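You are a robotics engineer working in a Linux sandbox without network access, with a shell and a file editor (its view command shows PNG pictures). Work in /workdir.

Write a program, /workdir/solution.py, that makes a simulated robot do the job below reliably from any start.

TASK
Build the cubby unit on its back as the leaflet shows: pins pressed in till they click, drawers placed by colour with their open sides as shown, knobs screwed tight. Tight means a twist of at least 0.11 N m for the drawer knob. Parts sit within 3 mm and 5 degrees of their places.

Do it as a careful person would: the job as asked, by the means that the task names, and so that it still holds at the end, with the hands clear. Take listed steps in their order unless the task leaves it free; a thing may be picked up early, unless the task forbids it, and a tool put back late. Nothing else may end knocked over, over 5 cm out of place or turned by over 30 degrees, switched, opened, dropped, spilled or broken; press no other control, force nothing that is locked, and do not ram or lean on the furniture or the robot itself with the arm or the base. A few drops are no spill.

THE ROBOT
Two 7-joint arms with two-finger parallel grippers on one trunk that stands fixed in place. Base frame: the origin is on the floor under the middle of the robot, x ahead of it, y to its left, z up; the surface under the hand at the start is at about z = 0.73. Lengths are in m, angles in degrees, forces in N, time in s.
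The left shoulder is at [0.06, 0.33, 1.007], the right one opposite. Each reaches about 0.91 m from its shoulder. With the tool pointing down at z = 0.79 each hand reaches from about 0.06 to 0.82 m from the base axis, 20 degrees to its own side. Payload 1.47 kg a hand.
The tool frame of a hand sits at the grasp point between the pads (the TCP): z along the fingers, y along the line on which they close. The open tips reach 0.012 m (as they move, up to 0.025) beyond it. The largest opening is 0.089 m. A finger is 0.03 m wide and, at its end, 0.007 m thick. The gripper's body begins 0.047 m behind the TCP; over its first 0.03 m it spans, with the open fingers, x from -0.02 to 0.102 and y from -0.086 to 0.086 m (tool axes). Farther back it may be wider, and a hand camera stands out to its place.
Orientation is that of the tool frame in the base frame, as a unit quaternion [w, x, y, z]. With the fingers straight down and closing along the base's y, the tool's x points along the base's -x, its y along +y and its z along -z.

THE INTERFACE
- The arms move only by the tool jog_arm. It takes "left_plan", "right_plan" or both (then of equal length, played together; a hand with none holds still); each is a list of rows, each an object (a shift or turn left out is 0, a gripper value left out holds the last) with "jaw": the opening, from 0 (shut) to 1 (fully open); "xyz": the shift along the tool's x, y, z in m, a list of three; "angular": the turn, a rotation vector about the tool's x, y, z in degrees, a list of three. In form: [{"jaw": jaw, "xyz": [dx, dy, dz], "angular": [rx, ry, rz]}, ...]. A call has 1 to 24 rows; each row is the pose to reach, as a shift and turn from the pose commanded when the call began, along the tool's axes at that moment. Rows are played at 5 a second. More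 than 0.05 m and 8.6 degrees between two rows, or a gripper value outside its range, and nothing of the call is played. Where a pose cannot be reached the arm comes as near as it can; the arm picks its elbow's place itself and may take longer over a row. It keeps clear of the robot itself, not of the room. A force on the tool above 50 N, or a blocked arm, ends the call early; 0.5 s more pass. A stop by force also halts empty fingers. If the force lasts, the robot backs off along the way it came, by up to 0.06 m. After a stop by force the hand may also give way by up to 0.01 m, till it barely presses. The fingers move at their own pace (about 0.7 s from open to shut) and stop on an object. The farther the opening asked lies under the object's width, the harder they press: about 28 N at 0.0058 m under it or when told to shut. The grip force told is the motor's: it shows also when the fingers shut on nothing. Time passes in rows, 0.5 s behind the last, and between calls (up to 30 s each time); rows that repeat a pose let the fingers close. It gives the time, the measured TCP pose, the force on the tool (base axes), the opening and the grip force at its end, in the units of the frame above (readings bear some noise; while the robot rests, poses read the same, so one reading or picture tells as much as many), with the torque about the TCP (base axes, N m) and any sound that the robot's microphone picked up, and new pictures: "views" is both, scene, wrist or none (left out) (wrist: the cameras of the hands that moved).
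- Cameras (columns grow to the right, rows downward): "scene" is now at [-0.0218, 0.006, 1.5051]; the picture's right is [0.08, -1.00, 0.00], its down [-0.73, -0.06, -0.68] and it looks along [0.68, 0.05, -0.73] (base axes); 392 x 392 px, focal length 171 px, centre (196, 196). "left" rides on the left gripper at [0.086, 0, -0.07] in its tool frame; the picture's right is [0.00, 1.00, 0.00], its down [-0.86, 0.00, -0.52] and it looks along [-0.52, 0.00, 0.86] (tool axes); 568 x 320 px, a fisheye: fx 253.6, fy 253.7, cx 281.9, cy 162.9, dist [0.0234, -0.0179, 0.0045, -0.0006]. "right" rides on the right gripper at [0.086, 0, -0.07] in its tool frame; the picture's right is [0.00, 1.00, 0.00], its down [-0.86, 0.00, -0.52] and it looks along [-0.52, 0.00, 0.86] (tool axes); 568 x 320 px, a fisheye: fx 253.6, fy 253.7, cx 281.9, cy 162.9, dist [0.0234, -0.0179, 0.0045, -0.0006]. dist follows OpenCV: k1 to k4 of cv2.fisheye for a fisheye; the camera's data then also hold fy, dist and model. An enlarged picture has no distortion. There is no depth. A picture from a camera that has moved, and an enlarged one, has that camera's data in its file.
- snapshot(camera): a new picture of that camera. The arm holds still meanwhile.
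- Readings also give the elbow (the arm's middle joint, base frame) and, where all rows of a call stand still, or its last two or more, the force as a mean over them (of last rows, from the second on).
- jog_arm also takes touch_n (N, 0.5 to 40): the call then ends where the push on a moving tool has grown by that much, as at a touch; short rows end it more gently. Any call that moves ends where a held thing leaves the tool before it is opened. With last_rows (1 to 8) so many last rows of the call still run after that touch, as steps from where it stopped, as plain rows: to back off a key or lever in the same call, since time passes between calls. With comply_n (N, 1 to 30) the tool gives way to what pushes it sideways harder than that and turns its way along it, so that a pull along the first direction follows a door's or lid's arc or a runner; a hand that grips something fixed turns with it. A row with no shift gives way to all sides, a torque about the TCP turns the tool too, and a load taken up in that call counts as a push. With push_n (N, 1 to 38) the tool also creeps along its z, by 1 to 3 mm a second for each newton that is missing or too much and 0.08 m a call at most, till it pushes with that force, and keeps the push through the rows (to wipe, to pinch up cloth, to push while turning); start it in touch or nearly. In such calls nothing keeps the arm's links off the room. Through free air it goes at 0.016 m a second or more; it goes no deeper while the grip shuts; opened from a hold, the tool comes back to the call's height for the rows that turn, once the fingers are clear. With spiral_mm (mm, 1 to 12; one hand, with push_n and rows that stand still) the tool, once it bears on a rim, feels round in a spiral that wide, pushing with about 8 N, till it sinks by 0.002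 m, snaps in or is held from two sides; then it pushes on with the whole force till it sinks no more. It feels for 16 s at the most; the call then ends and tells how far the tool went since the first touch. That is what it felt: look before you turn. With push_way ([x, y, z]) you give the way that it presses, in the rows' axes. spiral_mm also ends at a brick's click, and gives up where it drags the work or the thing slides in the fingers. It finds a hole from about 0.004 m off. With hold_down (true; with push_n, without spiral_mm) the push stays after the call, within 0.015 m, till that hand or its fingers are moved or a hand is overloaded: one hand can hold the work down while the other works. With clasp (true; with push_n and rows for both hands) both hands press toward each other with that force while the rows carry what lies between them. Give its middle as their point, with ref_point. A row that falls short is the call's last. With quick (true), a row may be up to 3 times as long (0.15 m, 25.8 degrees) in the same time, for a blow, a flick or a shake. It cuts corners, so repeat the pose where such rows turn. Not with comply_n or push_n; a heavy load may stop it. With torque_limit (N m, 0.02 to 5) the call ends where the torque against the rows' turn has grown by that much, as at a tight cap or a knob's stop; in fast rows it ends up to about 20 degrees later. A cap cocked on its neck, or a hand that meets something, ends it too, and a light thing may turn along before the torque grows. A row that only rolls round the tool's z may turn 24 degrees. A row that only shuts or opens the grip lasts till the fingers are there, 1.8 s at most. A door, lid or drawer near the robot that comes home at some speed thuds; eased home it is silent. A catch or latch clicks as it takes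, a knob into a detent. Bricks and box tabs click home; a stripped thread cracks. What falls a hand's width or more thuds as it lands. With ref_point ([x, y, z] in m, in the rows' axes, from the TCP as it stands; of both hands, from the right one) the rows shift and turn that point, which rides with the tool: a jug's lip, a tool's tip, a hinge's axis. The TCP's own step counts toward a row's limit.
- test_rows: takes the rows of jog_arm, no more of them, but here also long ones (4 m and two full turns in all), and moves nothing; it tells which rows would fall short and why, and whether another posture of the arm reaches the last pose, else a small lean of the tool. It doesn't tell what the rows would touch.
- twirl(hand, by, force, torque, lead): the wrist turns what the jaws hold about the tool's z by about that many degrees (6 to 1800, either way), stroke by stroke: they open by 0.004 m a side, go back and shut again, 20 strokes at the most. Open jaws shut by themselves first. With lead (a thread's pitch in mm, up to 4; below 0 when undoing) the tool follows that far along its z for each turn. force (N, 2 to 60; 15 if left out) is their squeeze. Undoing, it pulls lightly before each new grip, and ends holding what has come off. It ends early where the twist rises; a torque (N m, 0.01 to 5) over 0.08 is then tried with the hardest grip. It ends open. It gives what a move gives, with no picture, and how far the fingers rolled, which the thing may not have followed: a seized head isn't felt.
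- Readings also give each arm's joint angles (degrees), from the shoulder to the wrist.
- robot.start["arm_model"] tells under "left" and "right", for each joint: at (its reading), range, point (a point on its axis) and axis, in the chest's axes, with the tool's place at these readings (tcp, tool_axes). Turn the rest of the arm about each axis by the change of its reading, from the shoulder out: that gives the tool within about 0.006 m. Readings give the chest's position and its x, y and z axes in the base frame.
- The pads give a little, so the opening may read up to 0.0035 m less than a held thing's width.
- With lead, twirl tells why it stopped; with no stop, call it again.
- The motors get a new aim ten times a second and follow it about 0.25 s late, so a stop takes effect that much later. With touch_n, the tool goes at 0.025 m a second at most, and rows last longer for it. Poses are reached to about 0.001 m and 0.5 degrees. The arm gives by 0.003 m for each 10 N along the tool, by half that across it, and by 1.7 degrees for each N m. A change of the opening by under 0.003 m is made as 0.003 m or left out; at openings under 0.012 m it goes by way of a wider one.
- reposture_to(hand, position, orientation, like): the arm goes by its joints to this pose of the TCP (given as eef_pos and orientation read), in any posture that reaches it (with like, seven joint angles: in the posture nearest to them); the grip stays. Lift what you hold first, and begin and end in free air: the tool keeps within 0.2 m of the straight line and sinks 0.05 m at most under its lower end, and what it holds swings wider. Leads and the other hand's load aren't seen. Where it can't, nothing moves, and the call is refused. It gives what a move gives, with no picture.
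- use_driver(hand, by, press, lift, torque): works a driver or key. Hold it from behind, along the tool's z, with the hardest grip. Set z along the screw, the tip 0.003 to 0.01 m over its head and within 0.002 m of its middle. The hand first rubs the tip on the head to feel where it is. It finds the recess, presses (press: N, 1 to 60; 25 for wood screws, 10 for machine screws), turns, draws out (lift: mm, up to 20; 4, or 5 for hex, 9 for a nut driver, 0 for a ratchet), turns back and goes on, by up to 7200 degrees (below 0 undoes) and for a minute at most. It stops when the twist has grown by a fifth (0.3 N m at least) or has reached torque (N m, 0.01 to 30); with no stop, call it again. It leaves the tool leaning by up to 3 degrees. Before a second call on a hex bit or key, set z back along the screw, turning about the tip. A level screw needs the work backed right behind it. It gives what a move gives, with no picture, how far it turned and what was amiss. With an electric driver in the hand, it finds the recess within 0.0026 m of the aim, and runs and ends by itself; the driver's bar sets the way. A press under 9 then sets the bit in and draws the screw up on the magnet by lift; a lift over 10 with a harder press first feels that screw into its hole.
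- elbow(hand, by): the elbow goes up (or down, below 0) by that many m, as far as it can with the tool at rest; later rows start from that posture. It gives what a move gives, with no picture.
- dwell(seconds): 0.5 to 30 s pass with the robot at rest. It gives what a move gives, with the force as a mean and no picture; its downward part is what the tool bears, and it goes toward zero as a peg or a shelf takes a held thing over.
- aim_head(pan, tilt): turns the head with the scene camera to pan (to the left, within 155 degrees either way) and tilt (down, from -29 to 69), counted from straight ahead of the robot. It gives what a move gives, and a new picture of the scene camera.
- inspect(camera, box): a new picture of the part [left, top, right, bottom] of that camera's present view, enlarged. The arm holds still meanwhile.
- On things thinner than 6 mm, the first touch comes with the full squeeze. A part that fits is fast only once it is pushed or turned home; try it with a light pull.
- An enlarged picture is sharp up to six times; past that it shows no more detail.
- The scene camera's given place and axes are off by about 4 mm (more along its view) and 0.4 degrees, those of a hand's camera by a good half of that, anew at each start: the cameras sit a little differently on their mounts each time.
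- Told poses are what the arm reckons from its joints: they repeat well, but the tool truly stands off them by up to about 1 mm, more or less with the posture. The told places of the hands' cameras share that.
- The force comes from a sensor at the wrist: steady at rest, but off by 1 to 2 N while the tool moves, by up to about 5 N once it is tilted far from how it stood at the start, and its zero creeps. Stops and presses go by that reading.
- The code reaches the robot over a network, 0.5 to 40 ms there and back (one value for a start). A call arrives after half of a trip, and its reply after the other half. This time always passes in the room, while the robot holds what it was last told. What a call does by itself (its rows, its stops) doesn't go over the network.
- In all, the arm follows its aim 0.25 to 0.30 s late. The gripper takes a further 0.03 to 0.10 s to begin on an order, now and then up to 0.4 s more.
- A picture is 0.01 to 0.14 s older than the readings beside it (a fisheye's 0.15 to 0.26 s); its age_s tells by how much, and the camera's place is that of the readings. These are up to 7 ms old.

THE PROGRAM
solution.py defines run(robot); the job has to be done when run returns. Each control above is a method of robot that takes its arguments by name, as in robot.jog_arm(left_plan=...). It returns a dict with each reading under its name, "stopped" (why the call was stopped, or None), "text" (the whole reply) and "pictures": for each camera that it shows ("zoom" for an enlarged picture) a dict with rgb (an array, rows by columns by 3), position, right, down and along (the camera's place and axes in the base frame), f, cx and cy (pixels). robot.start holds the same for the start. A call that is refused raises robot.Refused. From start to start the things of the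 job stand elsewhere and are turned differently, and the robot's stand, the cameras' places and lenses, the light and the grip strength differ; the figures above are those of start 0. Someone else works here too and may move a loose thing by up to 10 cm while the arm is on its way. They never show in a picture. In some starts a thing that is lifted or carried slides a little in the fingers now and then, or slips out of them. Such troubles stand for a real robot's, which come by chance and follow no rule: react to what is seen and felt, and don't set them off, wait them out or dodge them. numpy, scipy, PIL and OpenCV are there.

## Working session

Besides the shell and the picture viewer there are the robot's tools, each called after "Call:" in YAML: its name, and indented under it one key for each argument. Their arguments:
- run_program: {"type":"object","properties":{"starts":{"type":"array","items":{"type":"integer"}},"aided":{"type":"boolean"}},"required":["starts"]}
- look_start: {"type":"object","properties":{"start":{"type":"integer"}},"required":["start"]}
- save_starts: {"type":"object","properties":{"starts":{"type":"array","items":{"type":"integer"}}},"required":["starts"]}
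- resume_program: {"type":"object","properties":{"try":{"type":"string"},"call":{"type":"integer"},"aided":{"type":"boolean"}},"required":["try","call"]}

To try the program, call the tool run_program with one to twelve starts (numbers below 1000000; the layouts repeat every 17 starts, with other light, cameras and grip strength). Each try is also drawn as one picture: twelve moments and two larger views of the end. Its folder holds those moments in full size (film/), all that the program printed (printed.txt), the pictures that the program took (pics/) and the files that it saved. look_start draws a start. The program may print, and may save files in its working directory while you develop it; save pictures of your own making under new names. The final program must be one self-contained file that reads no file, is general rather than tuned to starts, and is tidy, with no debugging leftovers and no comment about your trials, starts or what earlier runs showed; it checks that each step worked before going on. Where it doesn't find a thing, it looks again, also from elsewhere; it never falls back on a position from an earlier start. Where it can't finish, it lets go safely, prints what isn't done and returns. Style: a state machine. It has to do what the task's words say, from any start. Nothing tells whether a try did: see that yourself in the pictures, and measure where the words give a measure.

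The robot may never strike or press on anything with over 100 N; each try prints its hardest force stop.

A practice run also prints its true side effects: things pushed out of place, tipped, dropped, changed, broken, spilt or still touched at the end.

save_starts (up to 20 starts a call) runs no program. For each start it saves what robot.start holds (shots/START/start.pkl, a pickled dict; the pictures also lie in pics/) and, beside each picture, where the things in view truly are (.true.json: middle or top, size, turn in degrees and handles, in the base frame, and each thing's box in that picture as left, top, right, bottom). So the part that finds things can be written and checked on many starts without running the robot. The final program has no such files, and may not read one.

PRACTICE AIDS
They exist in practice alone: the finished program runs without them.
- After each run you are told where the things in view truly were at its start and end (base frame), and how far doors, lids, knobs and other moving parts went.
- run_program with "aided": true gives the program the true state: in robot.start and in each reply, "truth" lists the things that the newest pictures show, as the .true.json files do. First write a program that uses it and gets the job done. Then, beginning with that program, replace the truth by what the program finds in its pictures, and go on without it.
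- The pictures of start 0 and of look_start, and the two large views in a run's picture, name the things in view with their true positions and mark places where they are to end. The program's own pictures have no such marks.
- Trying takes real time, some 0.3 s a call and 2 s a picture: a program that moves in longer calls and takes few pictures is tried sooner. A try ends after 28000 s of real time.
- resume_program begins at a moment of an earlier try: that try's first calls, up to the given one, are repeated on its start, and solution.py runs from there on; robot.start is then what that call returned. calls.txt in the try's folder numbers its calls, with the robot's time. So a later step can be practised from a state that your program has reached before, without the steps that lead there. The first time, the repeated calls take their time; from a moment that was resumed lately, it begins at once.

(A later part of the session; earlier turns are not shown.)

View /workdir/tmp/a.png

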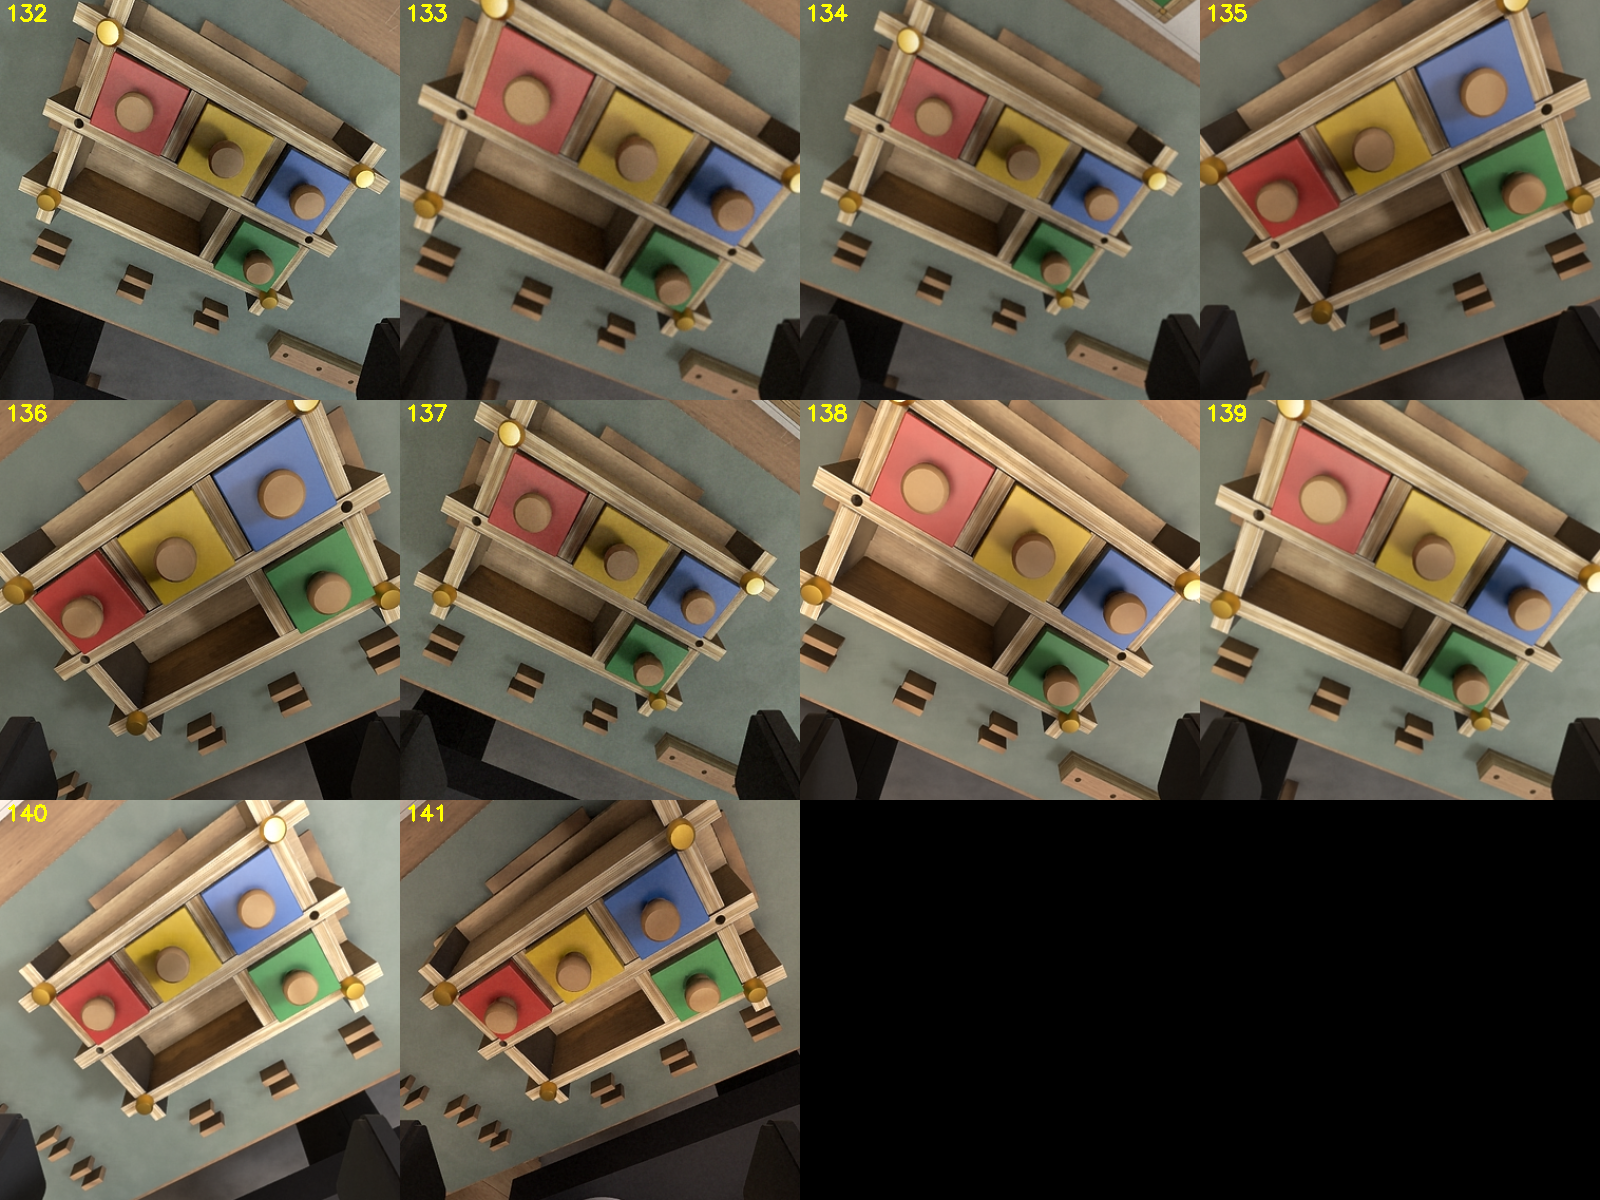

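```bash
cd /workdir && grep -nE "open\(|pickle|imwrite|imread|np\.load|np\.save|truth|STOP_AT|debug|TODO|trial|start [0-9]|earlier run" solution.py; grep -n "print(" solution.py; grep -nE "^(import|from) " solution.py; wc -l solution.py; grep -n "torque" solution.py | head
```

```text
855:        trials = jittered(shape, poses, slack * scale, 24, axes)
856:        scores = likeness(shape.sample, trials.reshape(-1, 4, 4), views).reshape(len(poses), -1)
857:        poses = trials[np.arange(len(poses)), scores.argmax(1)]
1582:                print(f'{state.name}: {trouble}')
2162:            print(f'The hands could not be parked: {trouble}')
2165:        print(f'Not done: {", ".join(undone)}.' if undone else 'The cubby unit is built.')
6:import itertools
7:import re
8:from collections import Counter, namedtuple
9:from contextlib import suppress
10:from enum import Enum, auto
11:from functools import cache, cached_property
13:import cv2
14:import numpy as np
15:from numpy.linalg import inv, norm
16:from scipy import ndimage
17:from scipy.spatial.transform import Rotation
2170 solution.py
2096:            reply = arm.twirl(by=720, lead=KNOB_PITCH, torque=KNOB_TORQUE)
2100:        if 'torque asked for' not in (reply['stopped'] or ''):
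```

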